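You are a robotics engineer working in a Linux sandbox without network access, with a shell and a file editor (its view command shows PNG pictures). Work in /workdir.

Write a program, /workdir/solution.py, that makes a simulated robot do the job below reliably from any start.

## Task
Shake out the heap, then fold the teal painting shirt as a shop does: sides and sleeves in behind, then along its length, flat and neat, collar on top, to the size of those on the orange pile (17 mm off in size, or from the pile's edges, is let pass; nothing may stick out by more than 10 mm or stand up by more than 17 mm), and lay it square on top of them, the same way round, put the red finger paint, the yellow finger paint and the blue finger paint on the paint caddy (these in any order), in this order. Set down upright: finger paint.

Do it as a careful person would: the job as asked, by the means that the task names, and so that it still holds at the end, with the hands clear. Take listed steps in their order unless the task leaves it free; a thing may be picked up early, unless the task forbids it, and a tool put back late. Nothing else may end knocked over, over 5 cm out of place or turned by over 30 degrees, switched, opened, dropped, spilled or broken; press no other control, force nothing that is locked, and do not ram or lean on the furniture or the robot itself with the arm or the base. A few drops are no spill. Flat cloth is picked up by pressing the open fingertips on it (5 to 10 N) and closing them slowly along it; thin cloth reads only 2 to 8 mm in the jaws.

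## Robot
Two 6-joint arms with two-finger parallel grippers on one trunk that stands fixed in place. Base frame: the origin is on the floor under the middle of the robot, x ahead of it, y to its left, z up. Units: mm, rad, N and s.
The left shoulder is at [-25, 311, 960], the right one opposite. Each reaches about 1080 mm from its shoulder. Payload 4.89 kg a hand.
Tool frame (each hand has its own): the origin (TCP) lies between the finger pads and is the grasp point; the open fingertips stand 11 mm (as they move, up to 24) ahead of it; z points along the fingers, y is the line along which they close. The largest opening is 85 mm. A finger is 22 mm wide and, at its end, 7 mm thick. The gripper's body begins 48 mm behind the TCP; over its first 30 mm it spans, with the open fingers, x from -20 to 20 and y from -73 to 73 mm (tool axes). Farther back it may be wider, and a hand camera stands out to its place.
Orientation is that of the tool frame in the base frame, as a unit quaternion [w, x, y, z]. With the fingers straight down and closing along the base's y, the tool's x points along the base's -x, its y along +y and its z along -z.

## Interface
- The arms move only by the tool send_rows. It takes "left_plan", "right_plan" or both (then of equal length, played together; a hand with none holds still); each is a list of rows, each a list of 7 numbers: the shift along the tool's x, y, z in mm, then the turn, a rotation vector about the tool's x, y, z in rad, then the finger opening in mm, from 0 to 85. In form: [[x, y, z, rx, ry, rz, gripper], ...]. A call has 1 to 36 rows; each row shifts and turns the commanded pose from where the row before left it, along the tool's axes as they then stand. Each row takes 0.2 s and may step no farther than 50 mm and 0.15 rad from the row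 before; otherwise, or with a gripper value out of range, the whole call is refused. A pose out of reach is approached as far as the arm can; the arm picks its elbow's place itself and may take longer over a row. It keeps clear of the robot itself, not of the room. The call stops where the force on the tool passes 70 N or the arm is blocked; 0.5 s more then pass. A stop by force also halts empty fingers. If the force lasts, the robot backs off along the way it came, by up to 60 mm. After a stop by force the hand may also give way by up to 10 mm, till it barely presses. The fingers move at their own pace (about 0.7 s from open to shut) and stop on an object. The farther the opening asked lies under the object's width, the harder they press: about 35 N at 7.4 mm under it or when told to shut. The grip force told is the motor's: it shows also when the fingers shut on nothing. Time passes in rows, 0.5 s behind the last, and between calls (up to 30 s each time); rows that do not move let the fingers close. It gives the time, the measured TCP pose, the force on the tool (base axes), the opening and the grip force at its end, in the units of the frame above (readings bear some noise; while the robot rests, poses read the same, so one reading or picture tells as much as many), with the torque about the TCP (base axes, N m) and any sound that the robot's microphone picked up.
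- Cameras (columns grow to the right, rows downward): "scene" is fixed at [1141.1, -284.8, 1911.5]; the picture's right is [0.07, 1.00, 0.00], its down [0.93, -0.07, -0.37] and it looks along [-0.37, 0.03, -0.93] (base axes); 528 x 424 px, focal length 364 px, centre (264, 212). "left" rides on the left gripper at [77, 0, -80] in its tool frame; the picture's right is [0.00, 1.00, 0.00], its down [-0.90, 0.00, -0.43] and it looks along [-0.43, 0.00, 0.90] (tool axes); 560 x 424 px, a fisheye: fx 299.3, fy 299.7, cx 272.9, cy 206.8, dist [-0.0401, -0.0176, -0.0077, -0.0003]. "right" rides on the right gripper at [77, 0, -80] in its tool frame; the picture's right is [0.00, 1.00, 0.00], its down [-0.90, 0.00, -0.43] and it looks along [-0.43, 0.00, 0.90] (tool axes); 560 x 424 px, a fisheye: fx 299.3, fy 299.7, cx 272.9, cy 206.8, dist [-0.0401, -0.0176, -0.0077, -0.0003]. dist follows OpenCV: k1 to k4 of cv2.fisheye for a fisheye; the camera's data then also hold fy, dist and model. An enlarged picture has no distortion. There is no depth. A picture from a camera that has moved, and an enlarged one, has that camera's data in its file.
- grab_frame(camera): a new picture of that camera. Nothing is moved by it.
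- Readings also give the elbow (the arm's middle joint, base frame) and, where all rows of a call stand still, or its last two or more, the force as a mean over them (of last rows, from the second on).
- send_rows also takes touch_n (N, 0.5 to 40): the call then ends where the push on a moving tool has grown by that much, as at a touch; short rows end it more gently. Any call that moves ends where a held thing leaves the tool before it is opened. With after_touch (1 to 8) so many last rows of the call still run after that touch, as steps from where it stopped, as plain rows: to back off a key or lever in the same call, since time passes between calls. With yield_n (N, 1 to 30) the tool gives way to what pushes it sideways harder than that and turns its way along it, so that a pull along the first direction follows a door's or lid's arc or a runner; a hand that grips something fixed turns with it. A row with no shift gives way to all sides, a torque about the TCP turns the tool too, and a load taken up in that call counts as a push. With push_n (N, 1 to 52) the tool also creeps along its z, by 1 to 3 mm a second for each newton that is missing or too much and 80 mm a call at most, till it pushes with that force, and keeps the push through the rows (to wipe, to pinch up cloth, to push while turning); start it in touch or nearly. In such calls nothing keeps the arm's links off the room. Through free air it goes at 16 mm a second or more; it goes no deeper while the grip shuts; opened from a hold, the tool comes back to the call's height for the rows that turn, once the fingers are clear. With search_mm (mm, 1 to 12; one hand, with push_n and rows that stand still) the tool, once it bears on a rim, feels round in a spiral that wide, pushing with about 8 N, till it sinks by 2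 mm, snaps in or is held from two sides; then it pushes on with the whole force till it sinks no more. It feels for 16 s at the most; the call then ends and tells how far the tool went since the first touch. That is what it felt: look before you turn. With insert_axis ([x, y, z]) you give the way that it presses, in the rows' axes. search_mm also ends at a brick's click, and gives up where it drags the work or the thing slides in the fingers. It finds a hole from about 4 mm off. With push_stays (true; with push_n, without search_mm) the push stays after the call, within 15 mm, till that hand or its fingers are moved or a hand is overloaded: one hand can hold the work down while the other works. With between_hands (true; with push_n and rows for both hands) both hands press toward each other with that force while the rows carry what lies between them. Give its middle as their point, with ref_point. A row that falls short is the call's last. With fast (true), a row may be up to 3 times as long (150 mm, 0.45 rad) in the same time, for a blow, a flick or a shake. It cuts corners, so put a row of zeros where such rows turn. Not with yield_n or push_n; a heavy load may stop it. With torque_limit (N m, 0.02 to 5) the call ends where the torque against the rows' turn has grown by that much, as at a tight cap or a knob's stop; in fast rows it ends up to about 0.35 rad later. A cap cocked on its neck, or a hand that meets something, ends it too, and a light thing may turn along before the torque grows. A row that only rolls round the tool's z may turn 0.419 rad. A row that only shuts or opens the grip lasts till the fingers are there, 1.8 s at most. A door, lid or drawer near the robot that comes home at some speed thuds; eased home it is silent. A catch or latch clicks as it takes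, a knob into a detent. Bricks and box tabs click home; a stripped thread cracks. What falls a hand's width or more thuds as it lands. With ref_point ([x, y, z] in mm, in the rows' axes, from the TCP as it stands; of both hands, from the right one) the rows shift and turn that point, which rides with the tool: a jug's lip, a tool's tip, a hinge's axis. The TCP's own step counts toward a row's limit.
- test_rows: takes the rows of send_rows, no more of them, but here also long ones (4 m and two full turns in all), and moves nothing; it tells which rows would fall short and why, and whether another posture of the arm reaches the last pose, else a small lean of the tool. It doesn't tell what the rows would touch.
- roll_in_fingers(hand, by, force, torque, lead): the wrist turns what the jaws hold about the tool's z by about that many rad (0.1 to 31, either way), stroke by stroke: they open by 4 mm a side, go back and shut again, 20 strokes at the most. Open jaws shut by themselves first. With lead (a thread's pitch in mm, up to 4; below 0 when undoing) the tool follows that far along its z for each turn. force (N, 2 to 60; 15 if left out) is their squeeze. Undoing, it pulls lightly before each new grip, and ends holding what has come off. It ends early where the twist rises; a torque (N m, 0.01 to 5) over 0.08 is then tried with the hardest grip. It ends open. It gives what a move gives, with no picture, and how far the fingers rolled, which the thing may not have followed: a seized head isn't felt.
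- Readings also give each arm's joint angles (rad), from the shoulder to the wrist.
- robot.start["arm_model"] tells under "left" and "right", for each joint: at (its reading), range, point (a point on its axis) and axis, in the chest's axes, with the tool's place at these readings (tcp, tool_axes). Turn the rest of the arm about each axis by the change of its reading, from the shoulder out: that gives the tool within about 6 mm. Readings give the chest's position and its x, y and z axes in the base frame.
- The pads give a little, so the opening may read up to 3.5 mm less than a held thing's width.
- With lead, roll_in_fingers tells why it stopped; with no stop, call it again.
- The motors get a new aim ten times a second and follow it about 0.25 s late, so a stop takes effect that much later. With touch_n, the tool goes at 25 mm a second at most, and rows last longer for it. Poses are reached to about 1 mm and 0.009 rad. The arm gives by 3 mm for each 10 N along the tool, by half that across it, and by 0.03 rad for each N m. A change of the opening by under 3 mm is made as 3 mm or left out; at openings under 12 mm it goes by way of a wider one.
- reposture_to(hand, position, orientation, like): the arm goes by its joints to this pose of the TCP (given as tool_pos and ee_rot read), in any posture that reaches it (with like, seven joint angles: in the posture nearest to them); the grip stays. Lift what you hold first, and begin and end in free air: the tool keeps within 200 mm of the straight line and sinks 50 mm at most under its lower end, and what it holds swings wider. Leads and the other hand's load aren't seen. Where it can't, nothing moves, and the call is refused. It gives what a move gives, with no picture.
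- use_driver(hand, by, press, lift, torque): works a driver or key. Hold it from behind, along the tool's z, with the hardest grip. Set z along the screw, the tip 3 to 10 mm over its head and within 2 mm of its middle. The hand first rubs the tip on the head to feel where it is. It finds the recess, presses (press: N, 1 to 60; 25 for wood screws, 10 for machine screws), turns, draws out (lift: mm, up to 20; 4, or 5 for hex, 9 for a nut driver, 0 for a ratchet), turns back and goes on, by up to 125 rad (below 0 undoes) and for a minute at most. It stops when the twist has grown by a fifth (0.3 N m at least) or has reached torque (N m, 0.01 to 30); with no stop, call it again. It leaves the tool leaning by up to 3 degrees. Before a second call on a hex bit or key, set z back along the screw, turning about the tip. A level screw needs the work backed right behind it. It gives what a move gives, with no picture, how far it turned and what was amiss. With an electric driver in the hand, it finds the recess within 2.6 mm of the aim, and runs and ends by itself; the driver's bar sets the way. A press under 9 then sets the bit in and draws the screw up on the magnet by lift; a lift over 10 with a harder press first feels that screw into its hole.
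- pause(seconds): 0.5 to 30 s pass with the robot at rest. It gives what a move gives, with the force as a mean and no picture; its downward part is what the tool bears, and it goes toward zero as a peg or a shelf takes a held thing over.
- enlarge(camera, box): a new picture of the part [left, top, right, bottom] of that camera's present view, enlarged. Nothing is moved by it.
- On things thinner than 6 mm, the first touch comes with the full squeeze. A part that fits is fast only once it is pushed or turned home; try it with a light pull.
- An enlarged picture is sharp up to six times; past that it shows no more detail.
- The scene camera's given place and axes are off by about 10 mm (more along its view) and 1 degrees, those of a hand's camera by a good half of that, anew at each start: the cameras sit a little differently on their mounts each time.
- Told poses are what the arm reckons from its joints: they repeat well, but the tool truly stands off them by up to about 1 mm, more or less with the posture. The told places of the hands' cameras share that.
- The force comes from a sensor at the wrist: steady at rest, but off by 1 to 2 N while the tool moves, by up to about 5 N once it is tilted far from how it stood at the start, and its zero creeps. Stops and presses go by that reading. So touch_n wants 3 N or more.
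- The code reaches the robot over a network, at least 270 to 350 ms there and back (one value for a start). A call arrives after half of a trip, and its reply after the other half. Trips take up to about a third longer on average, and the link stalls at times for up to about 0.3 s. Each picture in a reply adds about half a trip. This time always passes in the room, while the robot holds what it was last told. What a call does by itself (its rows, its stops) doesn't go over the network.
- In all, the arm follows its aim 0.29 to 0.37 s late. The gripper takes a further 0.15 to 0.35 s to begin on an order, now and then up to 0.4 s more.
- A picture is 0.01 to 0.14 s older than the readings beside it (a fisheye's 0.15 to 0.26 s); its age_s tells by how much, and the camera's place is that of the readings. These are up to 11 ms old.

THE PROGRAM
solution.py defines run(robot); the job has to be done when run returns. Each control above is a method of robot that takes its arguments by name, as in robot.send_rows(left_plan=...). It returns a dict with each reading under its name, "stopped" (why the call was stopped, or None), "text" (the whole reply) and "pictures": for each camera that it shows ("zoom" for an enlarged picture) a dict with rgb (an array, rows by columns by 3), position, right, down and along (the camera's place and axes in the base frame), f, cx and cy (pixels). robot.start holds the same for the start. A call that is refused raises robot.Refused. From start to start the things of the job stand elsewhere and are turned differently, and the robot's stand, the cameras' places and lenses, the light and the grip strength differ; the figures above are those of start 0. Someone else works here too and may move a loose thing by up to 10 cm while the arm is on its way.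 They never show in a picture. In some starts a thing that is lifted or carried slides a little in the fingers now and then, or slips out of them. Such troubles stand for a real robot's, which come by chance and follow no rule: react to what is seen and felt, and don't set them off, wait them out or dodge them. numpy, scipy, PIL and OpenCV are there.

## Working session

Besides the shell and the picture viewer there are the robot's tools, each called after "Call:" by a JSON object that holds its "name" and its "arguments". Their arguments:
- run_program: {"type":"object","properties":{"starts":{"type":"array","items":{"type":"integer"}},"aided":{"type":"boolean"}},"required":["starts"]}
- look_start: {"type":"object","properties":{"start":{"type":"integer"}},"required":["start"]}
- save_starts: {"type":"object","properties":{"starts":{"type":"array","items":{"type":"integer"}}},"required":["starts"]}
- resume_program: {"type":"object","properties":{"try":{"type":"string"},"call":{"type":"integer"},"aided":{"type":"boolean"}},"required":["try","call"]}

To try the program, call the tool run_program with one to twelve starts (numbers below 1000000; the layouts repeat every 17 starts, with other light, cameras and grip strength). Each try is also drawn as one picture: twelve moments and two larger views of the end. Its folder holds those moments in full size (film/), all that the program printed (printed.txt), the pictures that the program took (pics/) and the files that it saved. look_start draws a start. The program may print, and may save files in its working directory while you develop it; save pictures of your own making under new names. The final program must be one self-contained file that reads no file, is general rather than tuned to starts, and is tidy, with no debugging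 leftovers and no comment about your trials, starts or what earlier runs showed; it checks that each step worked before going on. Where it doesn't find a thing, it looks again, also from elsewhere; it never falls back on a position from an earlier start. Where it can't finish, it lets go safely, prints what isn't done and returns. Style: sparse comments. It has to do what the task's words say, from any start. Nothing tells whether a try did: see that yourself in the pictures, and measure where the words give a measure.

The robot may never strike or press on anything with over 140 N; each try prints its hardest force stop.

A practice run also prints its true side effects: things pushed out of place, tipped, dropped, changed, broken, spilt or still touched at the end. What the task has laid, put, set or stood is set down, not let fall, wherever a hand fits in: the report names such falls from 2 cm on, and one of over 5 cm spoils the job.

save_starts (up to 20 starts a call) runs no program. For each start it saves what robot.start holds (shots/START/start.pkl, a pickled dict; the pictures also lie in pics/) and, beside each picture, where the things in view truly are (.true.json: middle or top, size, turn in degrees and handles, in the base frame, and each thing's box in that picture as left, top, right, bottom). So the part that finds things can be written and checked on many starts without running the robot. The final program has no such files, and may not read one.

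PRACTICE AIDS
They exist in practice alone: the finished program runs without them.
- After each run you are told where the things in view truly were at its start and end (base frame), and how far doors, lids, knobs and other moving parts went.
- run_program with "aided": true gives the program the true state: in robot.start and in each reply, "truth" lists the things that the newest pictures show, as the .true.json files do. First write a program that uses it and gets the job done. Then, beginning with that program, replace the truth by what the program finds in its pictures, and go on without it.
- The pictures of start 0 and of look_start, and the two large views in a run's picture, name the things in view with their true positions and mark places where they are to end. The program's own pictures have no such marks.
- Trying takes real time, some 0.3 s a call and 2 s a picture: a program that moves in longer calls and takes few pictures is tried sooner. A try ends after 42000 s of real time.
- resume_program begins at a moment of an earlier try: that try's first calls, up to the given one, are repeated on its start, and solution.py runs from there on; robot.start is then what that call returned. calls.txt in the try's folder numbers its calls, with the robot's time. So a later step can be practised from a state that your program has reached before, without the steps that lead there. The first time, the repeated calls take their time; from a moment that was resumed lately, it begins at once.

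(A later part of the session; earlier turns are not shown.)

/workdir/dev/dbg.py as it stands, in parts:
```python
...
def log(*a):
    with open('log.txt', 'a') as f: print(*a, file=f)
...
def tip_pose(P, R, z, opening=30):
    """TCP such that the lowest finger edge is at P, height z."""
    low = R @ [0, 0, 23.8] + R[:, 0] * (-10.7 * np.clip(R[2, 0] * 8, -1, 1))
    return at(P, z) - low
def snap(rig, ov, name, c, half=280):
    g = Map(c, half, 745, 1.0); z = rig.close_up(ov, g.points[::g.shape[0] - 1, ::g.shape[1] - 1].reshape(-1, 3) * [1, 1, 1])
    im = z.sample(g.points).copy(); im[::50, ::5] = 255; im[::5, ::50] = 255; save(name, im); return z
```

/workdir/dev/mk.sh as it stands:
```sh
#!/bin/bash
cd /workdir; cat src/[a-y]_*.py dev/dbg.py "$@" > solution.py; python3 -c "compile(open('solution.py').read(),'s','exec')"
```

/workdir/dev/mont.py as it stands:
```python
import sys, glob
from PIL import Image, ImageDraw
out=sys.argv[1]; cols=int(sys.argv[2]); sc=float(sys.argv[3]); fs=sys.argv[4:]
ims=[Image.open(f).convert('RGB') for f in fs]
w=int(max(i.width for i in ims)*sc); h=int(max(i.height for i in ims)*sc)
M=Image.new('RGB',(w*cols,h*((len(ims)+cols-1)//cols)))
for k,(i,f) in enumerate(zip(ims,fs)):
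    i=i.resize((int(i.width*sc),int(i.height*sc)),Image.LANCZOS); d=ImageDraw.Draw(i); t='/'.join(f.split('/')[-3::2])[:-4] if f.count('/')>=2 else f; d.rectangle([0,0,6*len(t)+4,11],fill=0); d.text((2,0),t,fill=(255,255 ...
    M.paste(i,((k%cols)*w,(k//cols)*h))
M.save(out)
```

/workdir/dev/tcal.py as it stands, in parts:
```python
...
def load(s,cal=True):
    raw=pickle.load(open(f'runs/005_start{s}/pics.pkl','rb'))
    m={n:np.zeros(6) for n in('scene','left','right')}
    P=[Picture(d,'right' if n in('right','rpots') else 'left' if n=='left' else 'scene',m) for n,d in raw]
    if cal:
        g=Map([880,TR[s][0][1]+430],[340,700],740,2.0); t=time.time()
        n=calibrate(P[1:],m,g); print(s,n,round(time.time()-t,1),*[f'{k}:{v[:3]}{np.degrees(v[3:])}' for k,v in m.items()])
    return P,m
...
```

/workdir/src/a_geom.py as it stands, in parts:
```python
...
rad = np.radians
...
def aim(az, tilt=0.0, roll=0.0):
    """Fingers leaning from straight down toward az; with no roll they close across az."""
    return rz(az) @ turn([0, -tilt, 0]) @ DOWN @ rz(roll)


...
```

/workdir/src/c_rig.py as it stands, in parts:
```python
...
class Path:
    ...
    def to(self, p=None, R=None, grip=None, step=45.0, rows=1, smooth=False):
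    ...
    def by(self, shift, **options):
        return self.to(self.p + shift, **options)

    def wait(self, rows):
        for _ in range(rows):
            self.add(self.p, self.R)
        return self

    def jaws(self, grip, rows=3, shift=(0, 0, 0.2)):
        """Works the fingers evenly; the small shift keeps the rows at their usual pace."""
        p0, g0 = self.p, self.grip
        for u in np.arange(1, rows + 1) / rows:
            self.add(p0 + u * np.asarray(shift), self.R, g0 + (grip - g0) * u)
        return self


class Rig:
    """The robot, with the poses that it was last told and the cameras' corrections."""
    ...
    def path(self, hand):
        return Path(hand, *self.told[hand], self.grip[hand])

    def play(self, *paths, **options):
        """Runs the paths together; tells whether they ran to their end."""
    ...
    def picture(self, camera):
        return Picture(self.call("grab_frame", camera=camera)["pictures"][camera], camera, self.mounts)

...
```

View /workdir/pics/a.png

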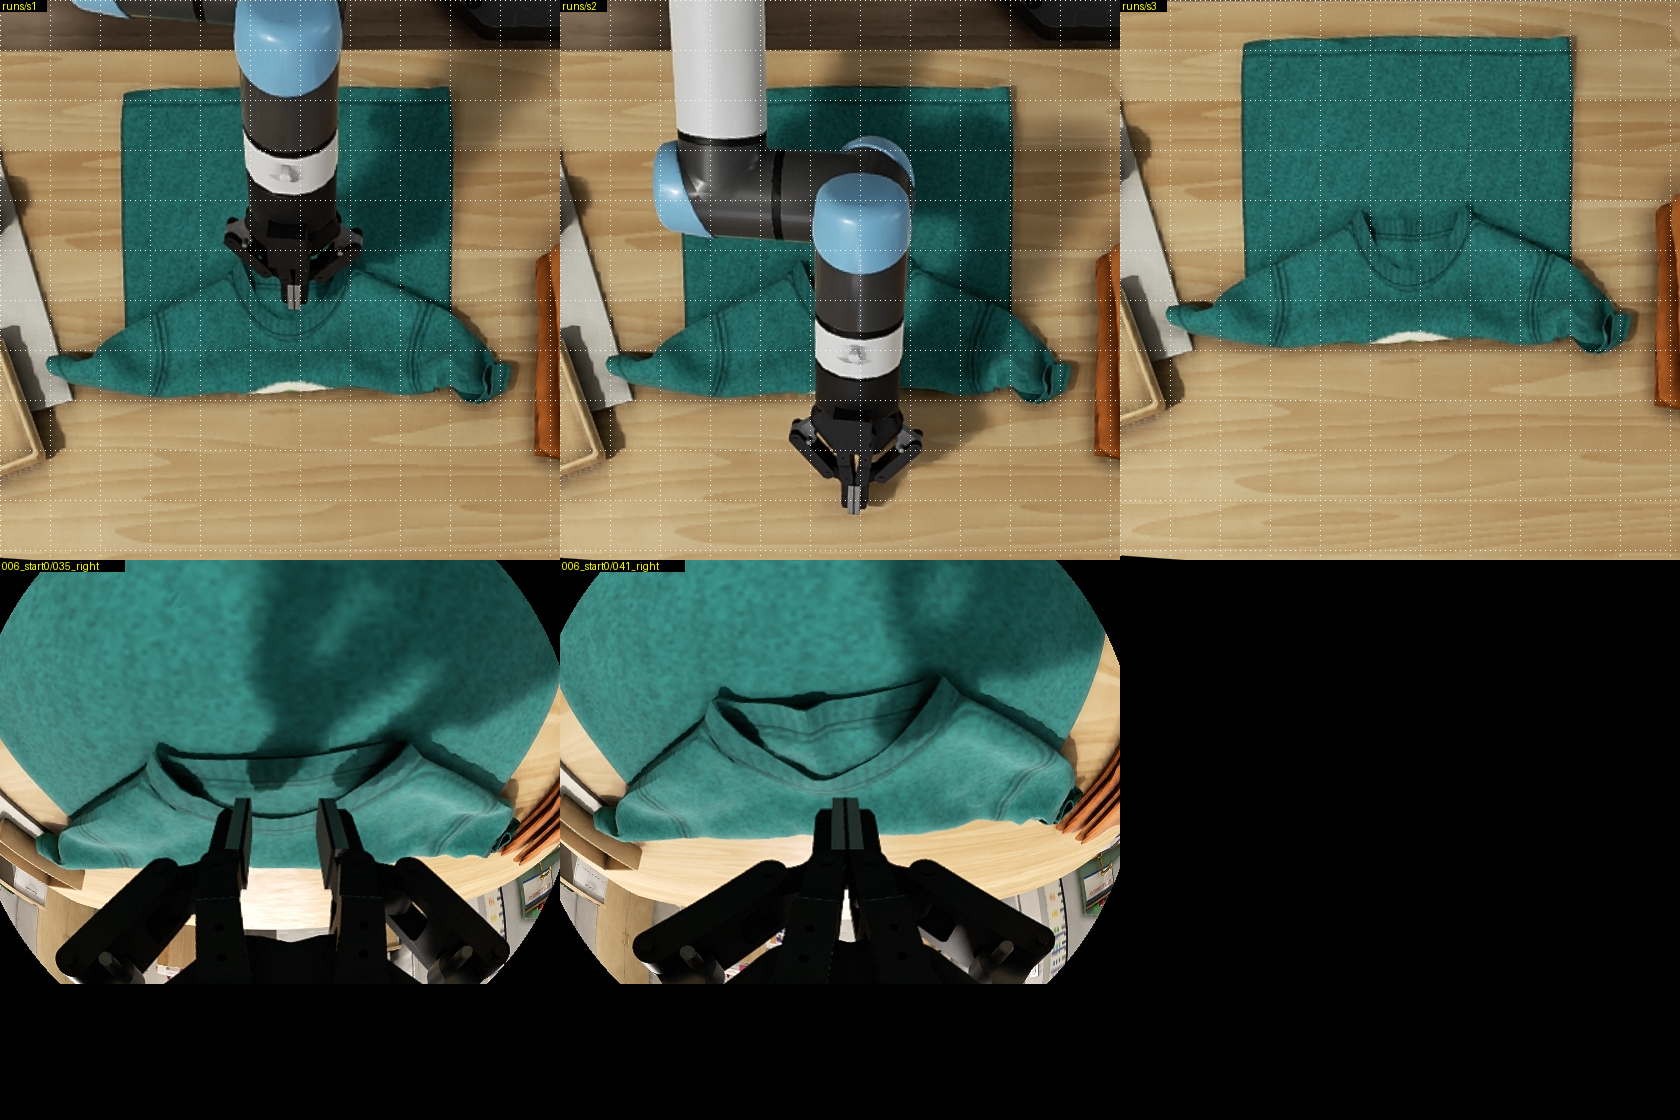

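```bash
cd /workdir; cat > dev/e5.py <<'EOF'

def run(robot):
    rig = Rig(robot); ov = rig.picture('scene'); N = np.array(rig.truth['neck']); log(N)
    C = [800, -360]
    for name, f in (('one', lambda p: p.to(grip=0)), ('one+wait3', lambda p: p.to(grip=0).wait(3)), ('3 still', lambda p: p.jaws(0, 3, (0, 0, 0))), ('3 tiny', lambda p: p.jaws(0, 3)),
                    ('3 x1mm', lambda p: p.jaws(0, 3, (0, 0, 3))), ('20,12,0 1mm', lambda p: p.by([0, 0, 1], grip=20).by([0, 0, -1], grip=13).by([0, 0, 1], grip=0)), ('one 1mm', lambda p: p.by([0, 0, 1], grip=0)), ('4x.5 at 0', lambda p: p.by([0, 0, 2], grip=0, rows=4))):
        rig.play(rig.path('right').to(grip=30)); t = rig.reading['time']
        rig.play(f(rig.path('right'))); log('   ', name, round(rig.reading['time'] - t, 1))
    R = aim(rad(-5), rad(25))
    P = N + [14, 0, 0]
    p = rig.path('right').to(tip_pose(P, R, 800), R, 30).to(tip_pose(P, R, 754), step=25)
    rig.play(p)
    rig.play(rig.path('right').to(tip_pose(P, R, 741.5), rows=3).wait(2))
    rig.play(rig.path('right').to(grip=0))
    rig.play(rig.path('right').by([15, 0, 30], rows=3)); rig.picture('right'); snap(rig, ov, 's1', C)
    R2 = aim(rad(-5), rad(45))
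    rig.play(rig.path('right').to(tip_pose([930, -355], R, 830), step=25).to(tip_pose([1040, -355], R2, 755), R2, step=25))
    snap(rig, ov, 's2', C)
    rig.play(rig.path('right').to(tip_pose([1075, -355], R2, 755), step=15).to(grip=25).by([-30, 0, 60]).to([600, -550, 1000]))
    snap(rig, ov, 's3', [850, -360])
EOF
dev/mk.sh dev/e5.py; cat runs/006_start0/calls.txt | tail -14
```

```text
23 55.8 s send_rows
24 56.1 s enlarge
25 56.6 s grab_frame
26 60.3 s send_rows
27 60.6 s grab_frame
28 62.7 s send_rows
29 84.6 s send_rows
30 86.1 s send_rows
31 86.4 s grab_frame
32 86.9 s enlarge
33 90.2 s send_rows
34 90.6 s enlarge
35 96.5 s send_rows
36 96.8 s enlarge
```

Call:
{"name": "resume_program", "arguments": {"try": "004_start0", "call": 24, "aided": true}}

```text
start 0: the program ran to its end; ended at 109 s after 27 calls; force stops 0; side effects: none; picture: runs/007_start0/film.png
truly, at the start (base frame, mm): teal painting shirt middle [737.0, 237.0, 772.0], its own corners (two of the hem, then the upper outer ends) [[652.0, 223.0, 742.0], [729.0, 241.0, 741.0], [783.0, 137.0, 741.0], [681.0, 311.0, 741.0]], the middle of its top edge [826.0, 207.0, 742.0], 21% lying open; finger paint middle [767.0, -667.0, 772.0], turned -73.0 degrees; paint caddy middle [957.0, -681.0, 761.0], turned 20.0 degrees; finger paint middle [787.0, -749.0, 772.0], turned -73.0 degrees; finger paint middle [666.0, -760.0, 769.0], turned -111.0 degrees
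truly, at the end (base frame, mm): teal painting shirt middle [921.0, -362.0, 746.0], its own corners (two of the hem, then the upper outer ends) [[706.0, -521.0, 742.0], [707.0, -206.0, 752.0], [972.0, -190.0, 756.0], [953.0, -558.0, 749.0]], the middle of its top edge [1059.0, -361.0, 765.0], 79% lying open; finger paint middle [767.0, -667.0, 772.0], turned -73.0 degrees; paint caddy middle [957.0, -681.0, 761.0], turned 20.0 degrees; finger paint middle [787.0, -749.0, 772.0], turned -73.0 degrees; finger paint middle [666.0, -760.0, 769.0], turned -111.0 degrees; paint board middle [817.0, -695.0, 743.0], turned -73.0 degrees; folded painting shirt middle [890.0, -13.0, 771.0], turned -84.0 degrees; folded painting shirt middle [908.0, -30.0, 750.0], turned -88.0 degrees
```

```bash
cd /workdir; d=$(ls -d runs/007*); cat $d/log.txt; python3 dev/mont.py pics/a.png 4 .75 $d/s?.png $(ls $d/pics/*right.png | tail -1)
```

```text
1 grab r1 t=None  T[635,-525,742][633,-205,751][917,-163,749][899,-582,745][812,-353,746] 0.7 774
[ 812. -353.  746.]
2 send r1 t=58.3 |r[601,-600,999]F[0,0,0]o30.4
3 send r1 t=60.0 |r[601,-600,999]F[0,0,-1]o0.0
    one 1.7
4 send r1 t=61.5 |r[601,-600,999]F[0,0,0]o30.0
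5 send r2 t=63.7 |r[601,-600,999]F[0,0,0]o0.0
    one+wait3 2.2
6 send r1 t=65.2 |r[601,-600,999]F[0,0,0]o30.0
7 send r2 t=67.5 |r[601,-600,999]F[0,0,0]o0.0
    3 still 2.3
8 send r1 t=69.1 |r[601,-600,999]F[0,0,0]o30.0
9 send r1 t=71.0 |r[601,-600,999]F[0,0,0]o0.0
    3 tiny 1.9
10 send r1 t=72.7 |r[601,-600,999]F[0,0,0]o30.0
11 send r1 t=74.2 |r[600,-600,1002]F[0,1,-1]o0.0
    3 x1mm 1.5
12 send r1 t=75.9 |r[600,-600,1002]F[0,1,0]o30.0
13 send r1 t=77.4 |r[600,-600,1003]F[-1,1,0]o0.0
    20,12,0 1mm 1.5
14 send r1 t=79.2 |r[600,-601,1003]F[0,1,0]o30.0
15 send r1 t=80.9 |r[600,-601,1004]F[0,1,0]o0.0
    one 1mm 1.7
16 send r1 t=82.6 |r[600,-601,1004]F[0,1,0]o30.0
17 send r2 t=85.3 |r[600,-601,1007]F[0,1,1]o0.0
    4x.5 at 0 2.7
18 send r3 t=88.9 |r[826,-353,781]F[0,1,0]o30.0
19 send r11 t=90.8 |r[826,-353,769]F[-1,1,2]o30.0
20 send r52 t=96.7 |r[826,-353,769]F[0,1,3]o2.3 T[638,-525,742][634,-205,751][907,-163,749][898,-581,744][815,-353,755] 0.68 774
21 send r13 t=98.3 |r[840,-353,798]F[-1,0,0]o2.3 T[638,-525,742][634,-205,751][907,-163,749][897,-581,745][829,-352,784] 0.69 784
22 grab r3 t=None 
23 enla r3 t=None 
24 send r21 t=102.4 |r[1030,-355,779]F[-2,1,1]o2.3 T[673,-521,742][673,-206,752][937,-190,755][921,-558,749][1025,-354,762] 0.79 784
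25 enla r5 t=None  T[673,-521,742][673,-206,752][937,-190,755][920,-558,749][1025,-354,762] 0.79 784
26 send r23 t=108.1 |r[600,-549,1000]F[-1,1,0]o25.5 T[706,-521,742][707,-206,752][972,-190,756][953,-558,749][1059,-361,765] 0.79 787
27 enla r1 t=None 
```

View /workdir/pics/a.png

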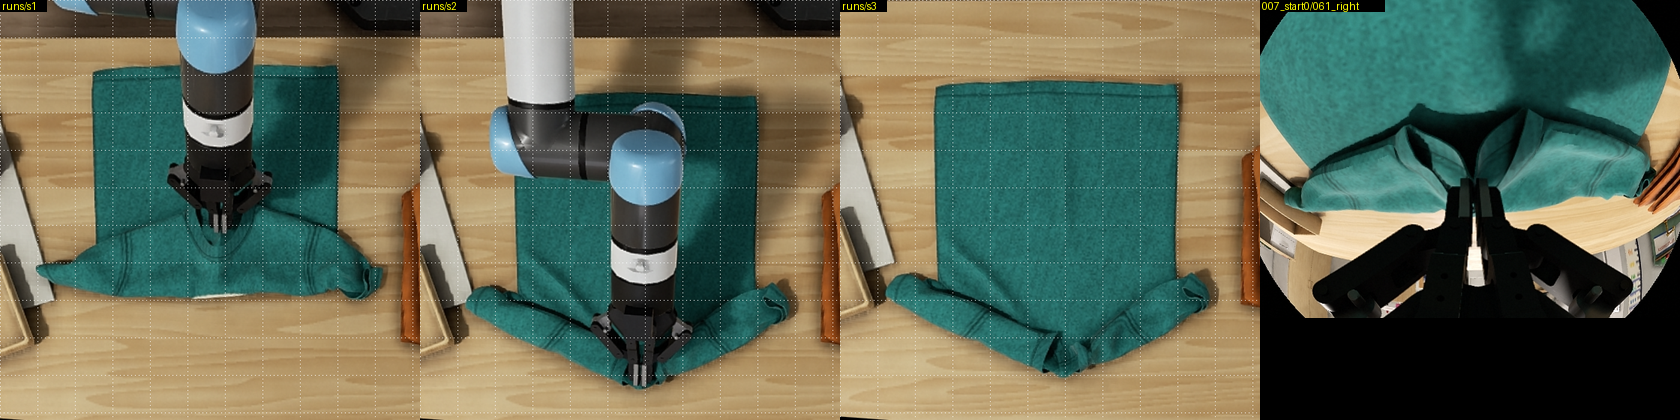

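```bash
cd /workdir; ls; ls src dev runs; cat src/a_geom.py
```

```text
dev
pics
runs
shots
solution.py
src
start0
dev:
dbg.py
e1.py
e2.py
e3.py
e4.py
e5.py
kin.py
lib0.py
mk.sh
mont.py
mounts005.pkl
starts.py
tcal.py
top.py
tpile.py

runs:
002_start0
003_start16
003_start2
003_start4
003_start7
004_start0
004_start1
004_start12
004_start14
004_start16
004_start2
004_start4
004_start5
004_start9
005_start17
005_start20
005_start22
005_start24
005_start28
005_start30
005_start31
006_start0
007_start0

src:
a_geom.py
b_cam.py
c_rig.py
import cv2
import numpy as np
from scipy import ndimage
from scipy.optimize import least_squares
from scipy.spatial.transform import Rotation

rad = np.radians
UP = np.array([0.0, 0.0, 1.0])
DOWN = np.diag([-1.0, 1.0, -1.0])
HANDS = ("left", "right")
SIDE = {"left": 1, "right": -1}


class Trouble(Exception):
    """A step did not work and cannot be made good."""


# ---------------------------------------------------------------- geometry

def unit(v):
    v = np.asarray(v, float)
    return v / (np.linalg.norm(v) + 1e-12)


def turn(vector):
    return Rotation.from_rotvec(vector).as_matrix()


def turn_of(R):
    return Rotation.from_matrix(R).as_rotvec()


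def rz(angle):
    return turn([0, 0, angle])


def heading(angle):
    return np.array([np.cos(angle), np.sin(angle), 0.0])


def azimuth(v):
    return np.arctan2(v[1], v[0])


def wrap(angle):
    return (angle + np.pi) % (2 * np.pi) - np.pi


def at(p, z):
    return np.array([p[0], p[1], z], float)


def ease(u):
    return u * u * (3 - 2 * u)


def blend(R0, R1, u):
    return R0 @ turn(u * turn_of(R0.T @ R1))


def aim(az, tilt=0.0, roll=0.0):
    """Fingers leaning from straight down toward az; with no roll they close across az."""
    return rz(az) @ turn([0, -tilt, 0]) @ DOWN @ rz(roll)


def frame(along, closing):
    z = unit(along)
    y = unit(closing - z * np.dot(closing, z))
    return np.column_stack([np.cross(y, z), y, z])


def outward(hand, p):
    """Azimuth of the arm's plane when its wrist is over p."""
    w = np.asarray(p[:2], float) - [60, 420 * SIDE[hand]]
    return azimuth(w) + SIDE[hand] * np.arcsin(min(1.0, 134 / np.linalg.norm(w)))


def joints(hand, p, R):
    """Joint angles for a tool pose, and the reach in mm that is then left."""
    M = np.diag([1.0, SIDE[hand], 1.0])
    z, x = M @ R[:, 2], M @ R[:, 0]
    w = M @ np.asarray(p, float) - 242 * z - [60, 420, 960]
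    q1 = -azimuth(w) - np.arcsin(min(1.0, 134 / np.hypot(w[0], w[1])))
    d, n = heading(-q1), heading(-q1 - np.pi / 2)
    q5 = np.arccos(np.clip(z @ n, -0.9999, 0.9999))
    u = z - np.cos(q5) * n
    phi = np.arctan2(-u @ d, -u[2])
    axis = np.cos(phi) * d - np.sin(phi) * UP
    w = w - 100 * axis
    length = np.hypot(w @ d, w[2])
    q3 = np.arccos(np.clip((length ** 2 - 425 ** 2 - 392 ** 2) / (2 * 425 * 392), -1, 1))
    q2 = np.arctan2(w @ d, w[2]) - np.arctan2(392 * np.sin(q3), 425 + 392 * np.cos(q3))
    q4 = (q2 + q3 - phi + 1.3) % (2 * np.pi) - 1.3
    q6 = np.arctan2(x @ np.cross(z, axis), -x @ axis)
    return np.array([q1, q2, 0.0, q3, q4, q5, q6]), 817 - length


def spare(hand, p, R):
    """How comfortably a pose is reached, in mm; below zero it is not."""
    q, left = joints(hand, p, R)
    return min(left, 300 * (2.95 - abs(q[6])), 300 * (np.sin(q[5]) - 0.25), 300 * (2.6 - q[3]))
```

```bash
cd /workdir; cat src/b_cam.py src/c_rig.py dev/dbg.py dev/mk.sh dev/starts.py
```

```text
# ---------------------------------------------------------------- pictures

class Picture:
    """A picture whose camera pose is read through the mount corrections found so far."""

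    def __init__(self, data, camera, mounts):
        self.data, self.camera, self.mounts = data, camera, mounts
        self.rgb = np.ascontiguousarray(data["rgb"])
        self.fisheye = data.get("model") == "fisheye"
        self.focal = np.array([data["f"], data.get("fy", data["f"])])
        self.centre = np.array([data["cx"], data["cy"]]) - 0.5
        axes = np.column_stack([data["right"], data["down"], data["along"]])
        self.axes = Rotation.from_matrix(axes).as_matrix()

    def pose(self):
        fix = self.mounts[self.camera]
        return np.asarray(self.data["position"]) + self.axes @ fix[:3], self.axes @ turn(fix[3:])

    def _bend(self, t):
        return t * (1 + sum(k * t ** (2 * i + 2) for i, k in enumerate(self.data["dist"])))

    def pixels(self, points):
        origin, axes = self.pose()
        c = (np.asarray(points, float) - origin) @ axes
        if self.fisheye:
            r = np.hypot(c[..., 0], c[..., 1]) + 1e-9
            t = np.arctan2(r, c[..., 2])
            scale = np.where(t < 1.15, self._bend(t), 9.0) / r
        else:
            scale = 1 / np.maximum(c[..., 2], 1e-3)
        return self.centre + self.focal * c[..., :2] * scale[..., None]

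    def rays(self, pixels):
        v = (np.asarray(pixels, float) - self.centre) / self.focal
        if self.fisheye:
            r = np.linalg.norm(v, axis=-1) + 1e-9
            grid = np.linspace(0, 1.3, 400)
            v = v * (np.tan(np.interp(r, self._bend(grid), grid)) / r)[..., None]
        d = np.concatenate([v, np.ones_like(v[..., :1])], -1) @ self.pose()[1].T
        return d / np.linalg.norm(d, axis=-1, keepdims=True)

    def on_plane(self, pixels, z):
        origin, d = self.pose()[0], self.rays(pixels)
        return origin + d * ((z - origin[2]) / d[..., 2])[..., None]

    def sample(self, points, image=None):
        uv = self.pixels(points).astype(np.float32)
        return cv2.remap(self.rgb if image is None else image, uv[..., 0], uv[..., 1], cv2.INTER_LINEAR)


class Map:
    """A level grid: rows run along the base's x, columns along its y."""

    def __init__(self, centre, half, z, step=1.0):
        half = np.broadcast_to(half, 2)
        self.origin, self.z, self.step = np.asarray(centre[:2], float) - half, z, step
        self.shape = tuple(int(2 * h / step) for h in half)
        self.points = self.place(np.moveaxis(np.indices(self.shape), 0, -1))

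    def place(self, cells):
        xy = self.origin + np.asarray(cells, float) * self.step
        return np.concatenate([xy, np.full_like(xy[..., :1], self.z)], -1)

    def cell(self, points):
        return (np.asarray(points, float)[..., :2] - self.origin) / self.step

    def read(self, image, points):
        cells = np.moveaxis(self.cell(points), -1, 0)
        return ndimage.map_coordinates(image.astype(np.float32), cells, order=1, mode="nearest")


def hsv(rgb):
    h, s, v = np.moveaxis(cv2.cvtColor(rgb.astype(np.float32) / 255, cv2.COLOR_RGB2HSV), -1, 0)
    return h, s, v


def is_wood(rgb):
    h, s, v = hsv(rgb)
    return (h > 15) & (h < 58) & (s > 0.08) & (s < 0.66) & (v > 0.25)


def disc(radius):
    return cv2.getStructuringElement(cv2.MORPH_ELLIPSE, (2 * int(radius) + 1,) * 2)


def opened(mask, radius):
    return cv2.morphologyEx(mask.astype(np.uint8), cv2.MORPH_OPEN, disc(radius)) > 0


def closed(mask, radius):
    return cv2.morphologyEx(mask.astype(np.uint8), cv2.MORPH_CLOSE, disc(radius)) > 0


def blobs(mask, least=1):
    """The connected parts of a mask, the largest first."""
    labels, count = ndimage.label(mask)
    sizes = np.bincount(labels.ravel(), minlength=count + 1)[1:]
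    return [labels == i + 1 for i in np.argsort(-sizes) if sizes[i] >= least]


# ---------------------------------------------------------------- calibration on the table's grain

def grain(picture, grid):
    rgb = picture.sample(grid.points)
    origin = picture.pose()[0]
    steep = np.linalg.norm(grid.points - origin, axis=-1) < 1.75 * (origin[2] - grid.z)
    good = cv2.erode((is_wood(rgb) & steep).astype(np.uint8), disc(3))
    tone = np.log(rgb[..., 1:].astype(np.float32).sum(-1) + 20)

    def smooth(sigma):
        weight = good.astype(np.float32)
        return cv2.GaussianBlur(tone * weight, (0, 0), sigma) / (cv2.GaussianBlur(weight, (0, 0), sigma) + 1e-4)

    fine = (smooth(0.8) - smooth(3.0)) * good
    # The grain runs mostly one way; weighting the changes along it pins down both directions.
    return fine + 2.5 * cv2.Sobel(cv2.GaussianBlur(fine, (0, 0), 1.0), -1, 1, 0, ksize=1) * good, good


def match_grain(a, b, grid, reach, half=20):
    """Places in a, where they show in b, and how sharply that is known."""
    (ta, ga), (tb, gb) = a, b
    found, pad = [], half + reach
    both = cv2.blur((ga & gb).astype(np.float32), (2 * half, 2 * half))
    for i in range(pad, grid.shape[0] - pad, half + 4):
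        for j in range(pad, grid.shape[1] - pad, half + 4):
            if both[i, j] < 0.85:
                continue
            score = cv2.matchTemplate(tb[i - pad:i + pad, j - pad:j + pad],
                                      ta[i - half:i + half, j - half:j + half], cv2.TM_CCOEFF_NORMED)
            r, c = np.unravel_index(np.argmax(score), score.shape)
            if score[r, c] < 0.6 or not (0 < r < 2 * reach and 0 < c < 2 * reach):
                continue
            s = score[r - 1:r + 2, c - 1:c + 2].astype(float)
            cross = (s[0, 2] + s[2, 0] - s[0, 0] - s[2, 2]) / 4
            curve = np.array([[2 * s[1, 1] - s[0, 1] - s[2, 1], cross], [cross, 2 * s[1, 1] - s[1, 0] - s[1, 2]]])
            if np.linalg.eigvalsh(curve)[0] < 0.01:
                continue
            shift = np.linalg.solve(curve, [(s[2, 1] - s[0, 1]) / 2, (s[1, 2] - s[1, 0]) / 2])
            found.append((grid.place([i, j]), grid.place([i + r - reach, j + c - reach] + shift),
                          np.linalg.cholesky(curve / 0.15).T))
    return found


def calibrate(pictures, mounts, grid):
    """Corrects the mounts so that all pictures agree on the table top; gives the matches per camera."""
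    names = list(mounts)
    prior = np.concatenate([[9, 9, 14, .014, .014, .014] if n == "scene" else [4, 4, 5, .008, .008, .008]
                            for n in names])
    for reach, loose in ((22, 3.0), (8, 1.0), (3, 0.6)):
        grains = [grain(p, grid) for p in pictures]
        pairs = []
        for i, a in enumerate(pictures):
            for j, b in enumerate(pictures[:i]):
                if a.camera == b.camera == "scene":
                    continue
                found = match_grain(grains[i], grains[j], grid, reach)
                if len(found) >= 3:
                    pa, pb, weight = map(np.array, zip(*found))
                    pairs.append((a, a.pixels(pa), b, b.pixels(pb), weight))

        def residuals(x):
            mounts.update(zip(names, (x * prior).reshape(-1, 6)))
            gaps = [np.einsum("nij,nj->ni", w, (a.on_plane(ua, grid.z) - b.on_plane(ub, grid.z))[:, :2]).ravel()
                    for a, ua, b, ub, w in pairs]
            return np.concatenate(gaps + [0.4 * loose * x])

        start = np.concatenate([mounts[n] for n in names]) / prior
        fit = least_squares(residuals, start, loss="cauchy" if reach < 20 else "soft_l1", f_scale=loose, max_nfev=30)
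        residuals(fit.x)
    return {n: sum(len(ua) for a, ua, b, _, _ in pairs if n in (a.camera, b.camera)) for n in names}


# ---------------------------------------------------------------- motion

class Path:
    """The rows of one hand, as poses in the base frame."""

    def __init__(self, hand, p, R, grip):
        self.hand, self.p, self.R, self.grip, self.rows = hand, p, R, grip, []

    def add(self, p, R, grip=None):
        self.p, self.R = np.asarray(p, float), R
        self.grip = self.grip if grip is None else float(grip)
        self.rows.append((self.p, self.R, self.grip))
        return self

    def to(self, p=None, R=None, grip=None, step=45.0, rows=1, smooth=False):
        p0, R0 = self.p, self.R
        p, R = p0 if p is None else np.asarray(p, float), R0 if R is None else R
        need = max(np.linalg.norm(p - p0) / step, np.linalg.norm(turn_of(R0.T @ R)) / 0.14)
        rows = max(rows, int(np.ceil(need * (1.5 if smooth else 1.0))))
        for u in np.arange(1, rows + 1) / rows:
            u = ease(u) if smooth else u
            self.add(p0 + (p - p0) * u, blend(R0, R, u), grip)
        return self

    def by(self, shift, **options):
        return self.to(self.p + shift, **options)

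    def wait(self, rows):
        for _ in range(rows):
            self.add(self.p, self.R)
        return self

    def jaws(self, grip, rows=3, shift=(0, 0, 0.2)):
        """Works the fingers evenly; the small shift keeps the rows at their usual pace."""
        p0, g0 = self.p, self.grip
        for u in np.arange(1, rows + 1) / rows:
            self.add(p0 + u * np.asarray(shift), self.R, g0 + (grip - g0) * u)
        return self


class Rig:
    """The robot, with the poses that it was last told and the cameras' corrections."""

    def __init__(self, robot):
        self.robot, self.reading = robot, robot.start
        self.mounts = {name: np.zeros(6) for name in ("scene",) + HANDS}
        self.told = {hand: self.measured(hand) for hand in HANDS}
        self.grip = {hand: min(85.0, self.opening(hand)) for hand in HANDS}

    def measured(self, hand):
        w, x, y, z = self.reading[hand + "_ee_rot"]
        return np.array(self.reading[hand + "_tool_pos"], float), Rotation.from_quat([x, y, z, w]).as_matrix()

    def opening(self, hand):
        return self.reading[hand + "_opening"]

    def force(self, hand):
        return np.array(self.reading[hand + "_force"], float)

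    def call(self, name, **arguments):
        reply = getattr(self.robot, name)(**arguments)
        if "left_tool_pos" in reply:
            self.reading = reply
        return reply

    def path(self, hand):
        return Path(hand, *self.told[hand], self.grip[hand])

    def play(self, *paths, **options):
        """Runs the paths together; tells whether they ran to their end."""
        count = max(len(path.rows) for path in paths)
        for path in paths:
            path.wait(count - len(path.rows))
        for first in range(0, count, 36):
            plans = {}
            for path in paths:
                p, R = self.told[path.hand]
                plans[path.hand + "_plan"] = plan = []
                for q, S, grip in path.rows[first:first + 36]:
                    plan.append([float(v) for v in (*(R.T @ (q - p)), *turn_of(R.T @ S), grip)])
                    p, R = q, S
            stopped = self.call("send_rows", **plans, **options)["stopped"]
            whole = not stopped
            for path in paths:
                p, R, self.grip[path.hand] = path.rows[first:first + 36][-1]
                now = self.measured(path.hand)
                arrived = np.linalg.norm(now[0] - p) < 12 and np.linalg.norm(turn_of(now[1].T @ R)) < 0.06
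                self.told[path.hand] = (p, R) if arrived and not stopped and "push_n" not in options else now
                whole = whole and (arrived or "push_n" in options)
            if not whole:
                return False
        return True

    def swing_to(self, hand, p, R):
        """A move by the joints, for large turns in free air."""
        x, y, z, w = Rotation.from_matrix(R).as_quat()
        self.call("reposture_to", hand=hand, position=[float(v) for v in p], orientation=[w, x, y, z],
                  like=[float(q) for q in joints(hand, p, R)[0]])
        self.told[hand] = self.measured(hand)

    def picture(self, camera):
        return Picture(self.call("grab_frame", camera=camera)["pictures"][camera], camera, self.mounts)

    def close_up(self, overview, points):
        """An enlarged scene picture that takes in the points."""
        uv = overview.pixels(points)
        size = overview.rgb.shape[1::-1]
        low, high = np.clip(uv.min(0), 0, size), np.clip(uv.max(0), 0, size)
        reply = self.call("enlarge", camera="scene", box=[int(v) for v in (*low, *high)])
        return Picture(reply["pictures"]["zoom"], "scene", self.mounts)


import time, pickle
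def log(*a):
    with open('log.txt', 'a') as f: print(*a, file=f)
def I(v): return [int(round(x)) for x in v]
def shirt_of(reply):
    for t in reply.get('truth', []):
        if 'teal' in t['name']: return t
_call = Rig.call
def _logged(s, name, **k):
    t = time.time(); o = _call(s, name, **k); l = s.reading; s.n = getattr(s, 'n', 0) + 1
    T = shirt_of(o); extra = ''
    if T:
        if T['own_corners'] != getattr(s, 'truth', {}).get('own_corners'): extra = ' T' + ''.join(str(I(c)) for c in T['own_corners'] + [T['neck']]).replace(' ', '') + f" {T['lies_open']} {T['top_z']:.0f}"
        s.truth = T
    log(f"{s.n} {name[:4]} r{time.time()-t:.0f} t={o.get('time')} {(o.get('stopped') or '')[:70]}" + ''.join(
        f"|{h[0]}{I(l[h+'_tool_pos'])}F{I(l[h+'_force'])}o{l[h+'_opening']}".replace(' ', '') for h in HANDS if h + '_plan' in k or k.get('hand') == h) + extra)
    return o
Rig.call = _logged
def save(name, rgb): cv2.imwrite(name + '.png', np.ascontiguousarray(rgb[..., ::-1]))
def tip_pose(P, R, z, opening=30):
    """TCP such that the lowest finger edge is at P, height z."""
    low = R @ [0, 0, 23.8] + R[:, 0] * (-10.7 * np.clip(R[2, 0] * 8, -1, 1))
    return at(P, z) - low
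def snap(rig, ov, name, c, half=280):
    g = Map(c, half, 745, 1.0); z = rig.close_up(ov, g.points[::g.shape[0] - 1, ::g.shape[1] - 1].reshape(-1, 3) * [1, 1, 1])
    im = z.sample(g.points).copy(); im[::50, ::5] = 255; im[::5, ::50] = 255; save(name, im); return z
#!/bin/bash
cd /workdir; cat src/[a-y]_*.py dev/dbg.py "$@" > solution.py; python3 -c "compile(open('solution.py').read(),'s','exec')"

LAY = {0:(737,237),1:(866,495),2:(747,443),3:(861,192),4:(735,435),5:(789,138),6:(748,143),7:(791,491),8:(802,238),9:(815,247),10:(850,389),11:(817,239),12:(799,245),13:(854,490),14:(787,341),15:(824,398),16:(788,496)}
EDGE = {0:570,1:648,2:600,3:665,4:570,5:580,6:600,7:660,8:600,9:578,10:675,11:585,12:587,13:665,14:585,15:640,16:642}
PR = {5:-230,6:-190,3:-185,11:-170,9:-130,0:-120,12:-120,8:-90,14:-40,10:0,15:40,2:70,4:90,7:100,16:100,1:110,13:130}
def layout(b):
    c = b.truth['centre']; return min(LAY, key=lambda k: np.hypot(LAY[k][0] - c[0], LAY[k][1] - c[1]))
```

```bash
cd /workdir; cat dev/e3.py; cat dev/e5.py; ls runs/004_start0 runs/004_start0/* | head -60; ls start0 start0/pics; python3 - <<'E'
import json
for t in json.load(open('shots/0/pics/000_scene.true.json')): print(t)
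E
```

```text
def run(robot):
    b = Bot(robot); t = b.truth; L = layout(b); c = np.array(t['centre']); tip = np.array(t['own_corners'][2])
    d = unit((c - tip)[:2]); az = np.arctan2(d[1], d[0]) - np.pi / 2
    var = L % 3
    op, inn, da = [(36, 10, 0), (40, 14, -.6), (30, 12, -.3)][var]
    p = tip[:2] + inn * unit(rz(da)[:2, :2] @ d); az += da
    log('layout', L, 'var', var)
    Rr = frame([0, 1, 0], [1, 0, 0])
    b.go(left=([p[0], p[1], 850], pose(az), op))
    b.call('reposture_to', hand='right', position=[500, -450, 1000], orientation=R_quat(Rr), like=list(joints('right', [500, -450, 1000], Rr)[0]))
    b.go(left=([p[0], p[1], 772], None))
    b.go(left=([p[0], p[1], 752], None), step=4, touch_n=4)
    q, R = b.pos('left'), b.R('left')
    b.play({'left': [(q, R, g) for g in (op * .6, op * .3, 0)]}, push_n=6)
    b.go(left=([p[0] - 30, p[1], 1050], pose(az, .3)))
    H = np.array([500., 0, 1300])
    b.go(left=(H + [80, 200, 0], pose(az, .3)), smooth=True)
    b.go(left=(H, pose(az)), smooth=True, hold=5)
    b.shot('right')
    oc = np.array(b.truth['own_corners']); v = oc[3] - oc[0]; turn = (-np.pi / 2 - np.arctan2(v[1], v[0]) + np.pi) % (2 * np.pi) - np.pi
    log('turn', turn)
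    b.go(left=(H, pose(az + turn)), smooth=True, hold=5, turn=.14)
    b.shot('right'); b.shot('right')
    oc = np.array(b.truth['own_corners']); g = oc[3] + [0, 12, 12]
    b.go(right=(g - [0, 70, 0], Rr, 70))
    oc = np.array(b.truth['own_corners']); g = oc[3] + [0, 12, 12]
    b.shot('right')
    b.go(right=(g, Rr, 70), step=25)
    b.go(right=(None, None, 0))
    yl = PR[L] - 30; x0 = EDGE[L] - 60
    b.go(left=([x0, yl, 1100], pose(-.9, .7)), right=([x0, yl - 400, 1100], rx(-1.2) @ Rr), smooth=True, hold=3)
    b.shot('scene'); b.shot('right')
    b.go(left=([x0, yl, 850], pose(-.9, .7)), right=([x0, yl - 410, 850], rx(-1.2) @ Rr), smooth=True)
    x1 = min(60 + np.sqrt(1030**2 - (420 - yl)**2), x0 + 400)
    b.go(left=([x1, yl, 770], pose(-.6, .7)), right=([x1, yl - 410, 770], ry(-.5) @ rx(-1.4) @ Rr), smooth=True)
    b.go(left=(None, None, 40), right=(None, None, 40))
    b.go(left=([600, yl + 200, 1000], None), right=([600, yl - 450, 1000], None))
    b.zoom(box_of(robot.start['pictures']['scene'], [x1 - 130, yl - 205, 740], 330))
    b.call('pause', seconds=2); b.call('pause', seconds=2)

def run(robot):
    rig = Rig(robot); ov = rig.picture('scene'); N = np.array(rig.truth['neck']); log(N)
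    C = [800, -360]
    for name, f in (('one', lambda p: p.to(grip=0)), ('one+wait3', lambda p: p.to(grip=0).wait(3)), ('3 still', lambda p: p.jaws(0, 3, (0, 0, 0))), ('3 tiny', lambda p: p.jaws(0, 3)),
                    ('3 x1mm', lambda p: p.jaws(0, 3, (0, 0, 3))), ('20,12,0 1mm', lambda p: p.by([0, 0, 1], grip=20).by([0, 0, -1], grip=13).by([0, 0, 1], grip=0)), ('one 1mm', lambda p: p.by([0, 0, 1], grip=0)), ('4x.5 at 0', lambda p: p.by([0, 0, 2], grip=0, rows=4))):
        rig.play(rig.path('right').to(grip=30)); t = rig.reading['time']
        rig.play(f(rig.path('right'))); log('   ', name, round(rig.reading['time'] - t, 1))
    R = aim(rad(-5), rad(25))
    P = N + [14, 0, 0]
    p = rig.path('right').to(tip_pose(P, R, 800), R, 30).to(tip_pose(P, R, 754), step=25)
    rig.play(p)
    rig.play(rig.path('right').to(tip_pose(P, R, 741.5), rows=3).wait(2))
    rig.play(rig.path('right').to(grip=0))
    rig.play(rig.path('right').by([15, 0, 30], rows=3)); rig.picture('right'); snap(rig, ov, 's1', C)
    R2 = aim(rad(-5), rad(45))
    rig.play(rig.path('right').to(tip_pose([930, -355], R, 830), step=25).to(tip_pose([1040, -355], R2, 755), R2, step=25))
    snap(rig, ov, 's2', C)
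    rig.play(rig.path('right').to(tip_pose([1075, -355], R2, 755), step=15).to(grip=25).by([-30, 0, 60]).to([600, -550, 1000]))
    snap(rig, ov, 's3', [850, -360])
runs/004_start0/calls.txt
runs/004_start0/film.png
runs/004_start0/log.txt
runs/004_start0/printed.txt
runs/004_start0/solution.py

runs/004_start0:
calls.txt
film
film.png
log.txt
pics
printed.txt
solution.py

runs/004_start0/film:
00_0s.png
01_5s.png
02_16s.png
03_22s.png
04_30s.png
05_37s.png
06_37s.png
07_40s.png
08_46s.png
09_52s.png
10_59s.png
11_62s.png

runs/004_start0/pics:
000_left.json
000_left.png
000_right.json
000_right.png
000_scene.json
000_scene.png
012_right.json
012_right.png
015_right.json
015_right.png
016_right.json
016_right.png
018_right.json
018_right.png
023_scene.json
023_scene.png
024_right.json
024_right.png
031_zoom.json
031_zoom.png
start0:
pics

start0/pics:
000_left.json
000_left.png
000_right.json
000_right.png
000_scene.json
000_scene.png
time_s
things
```

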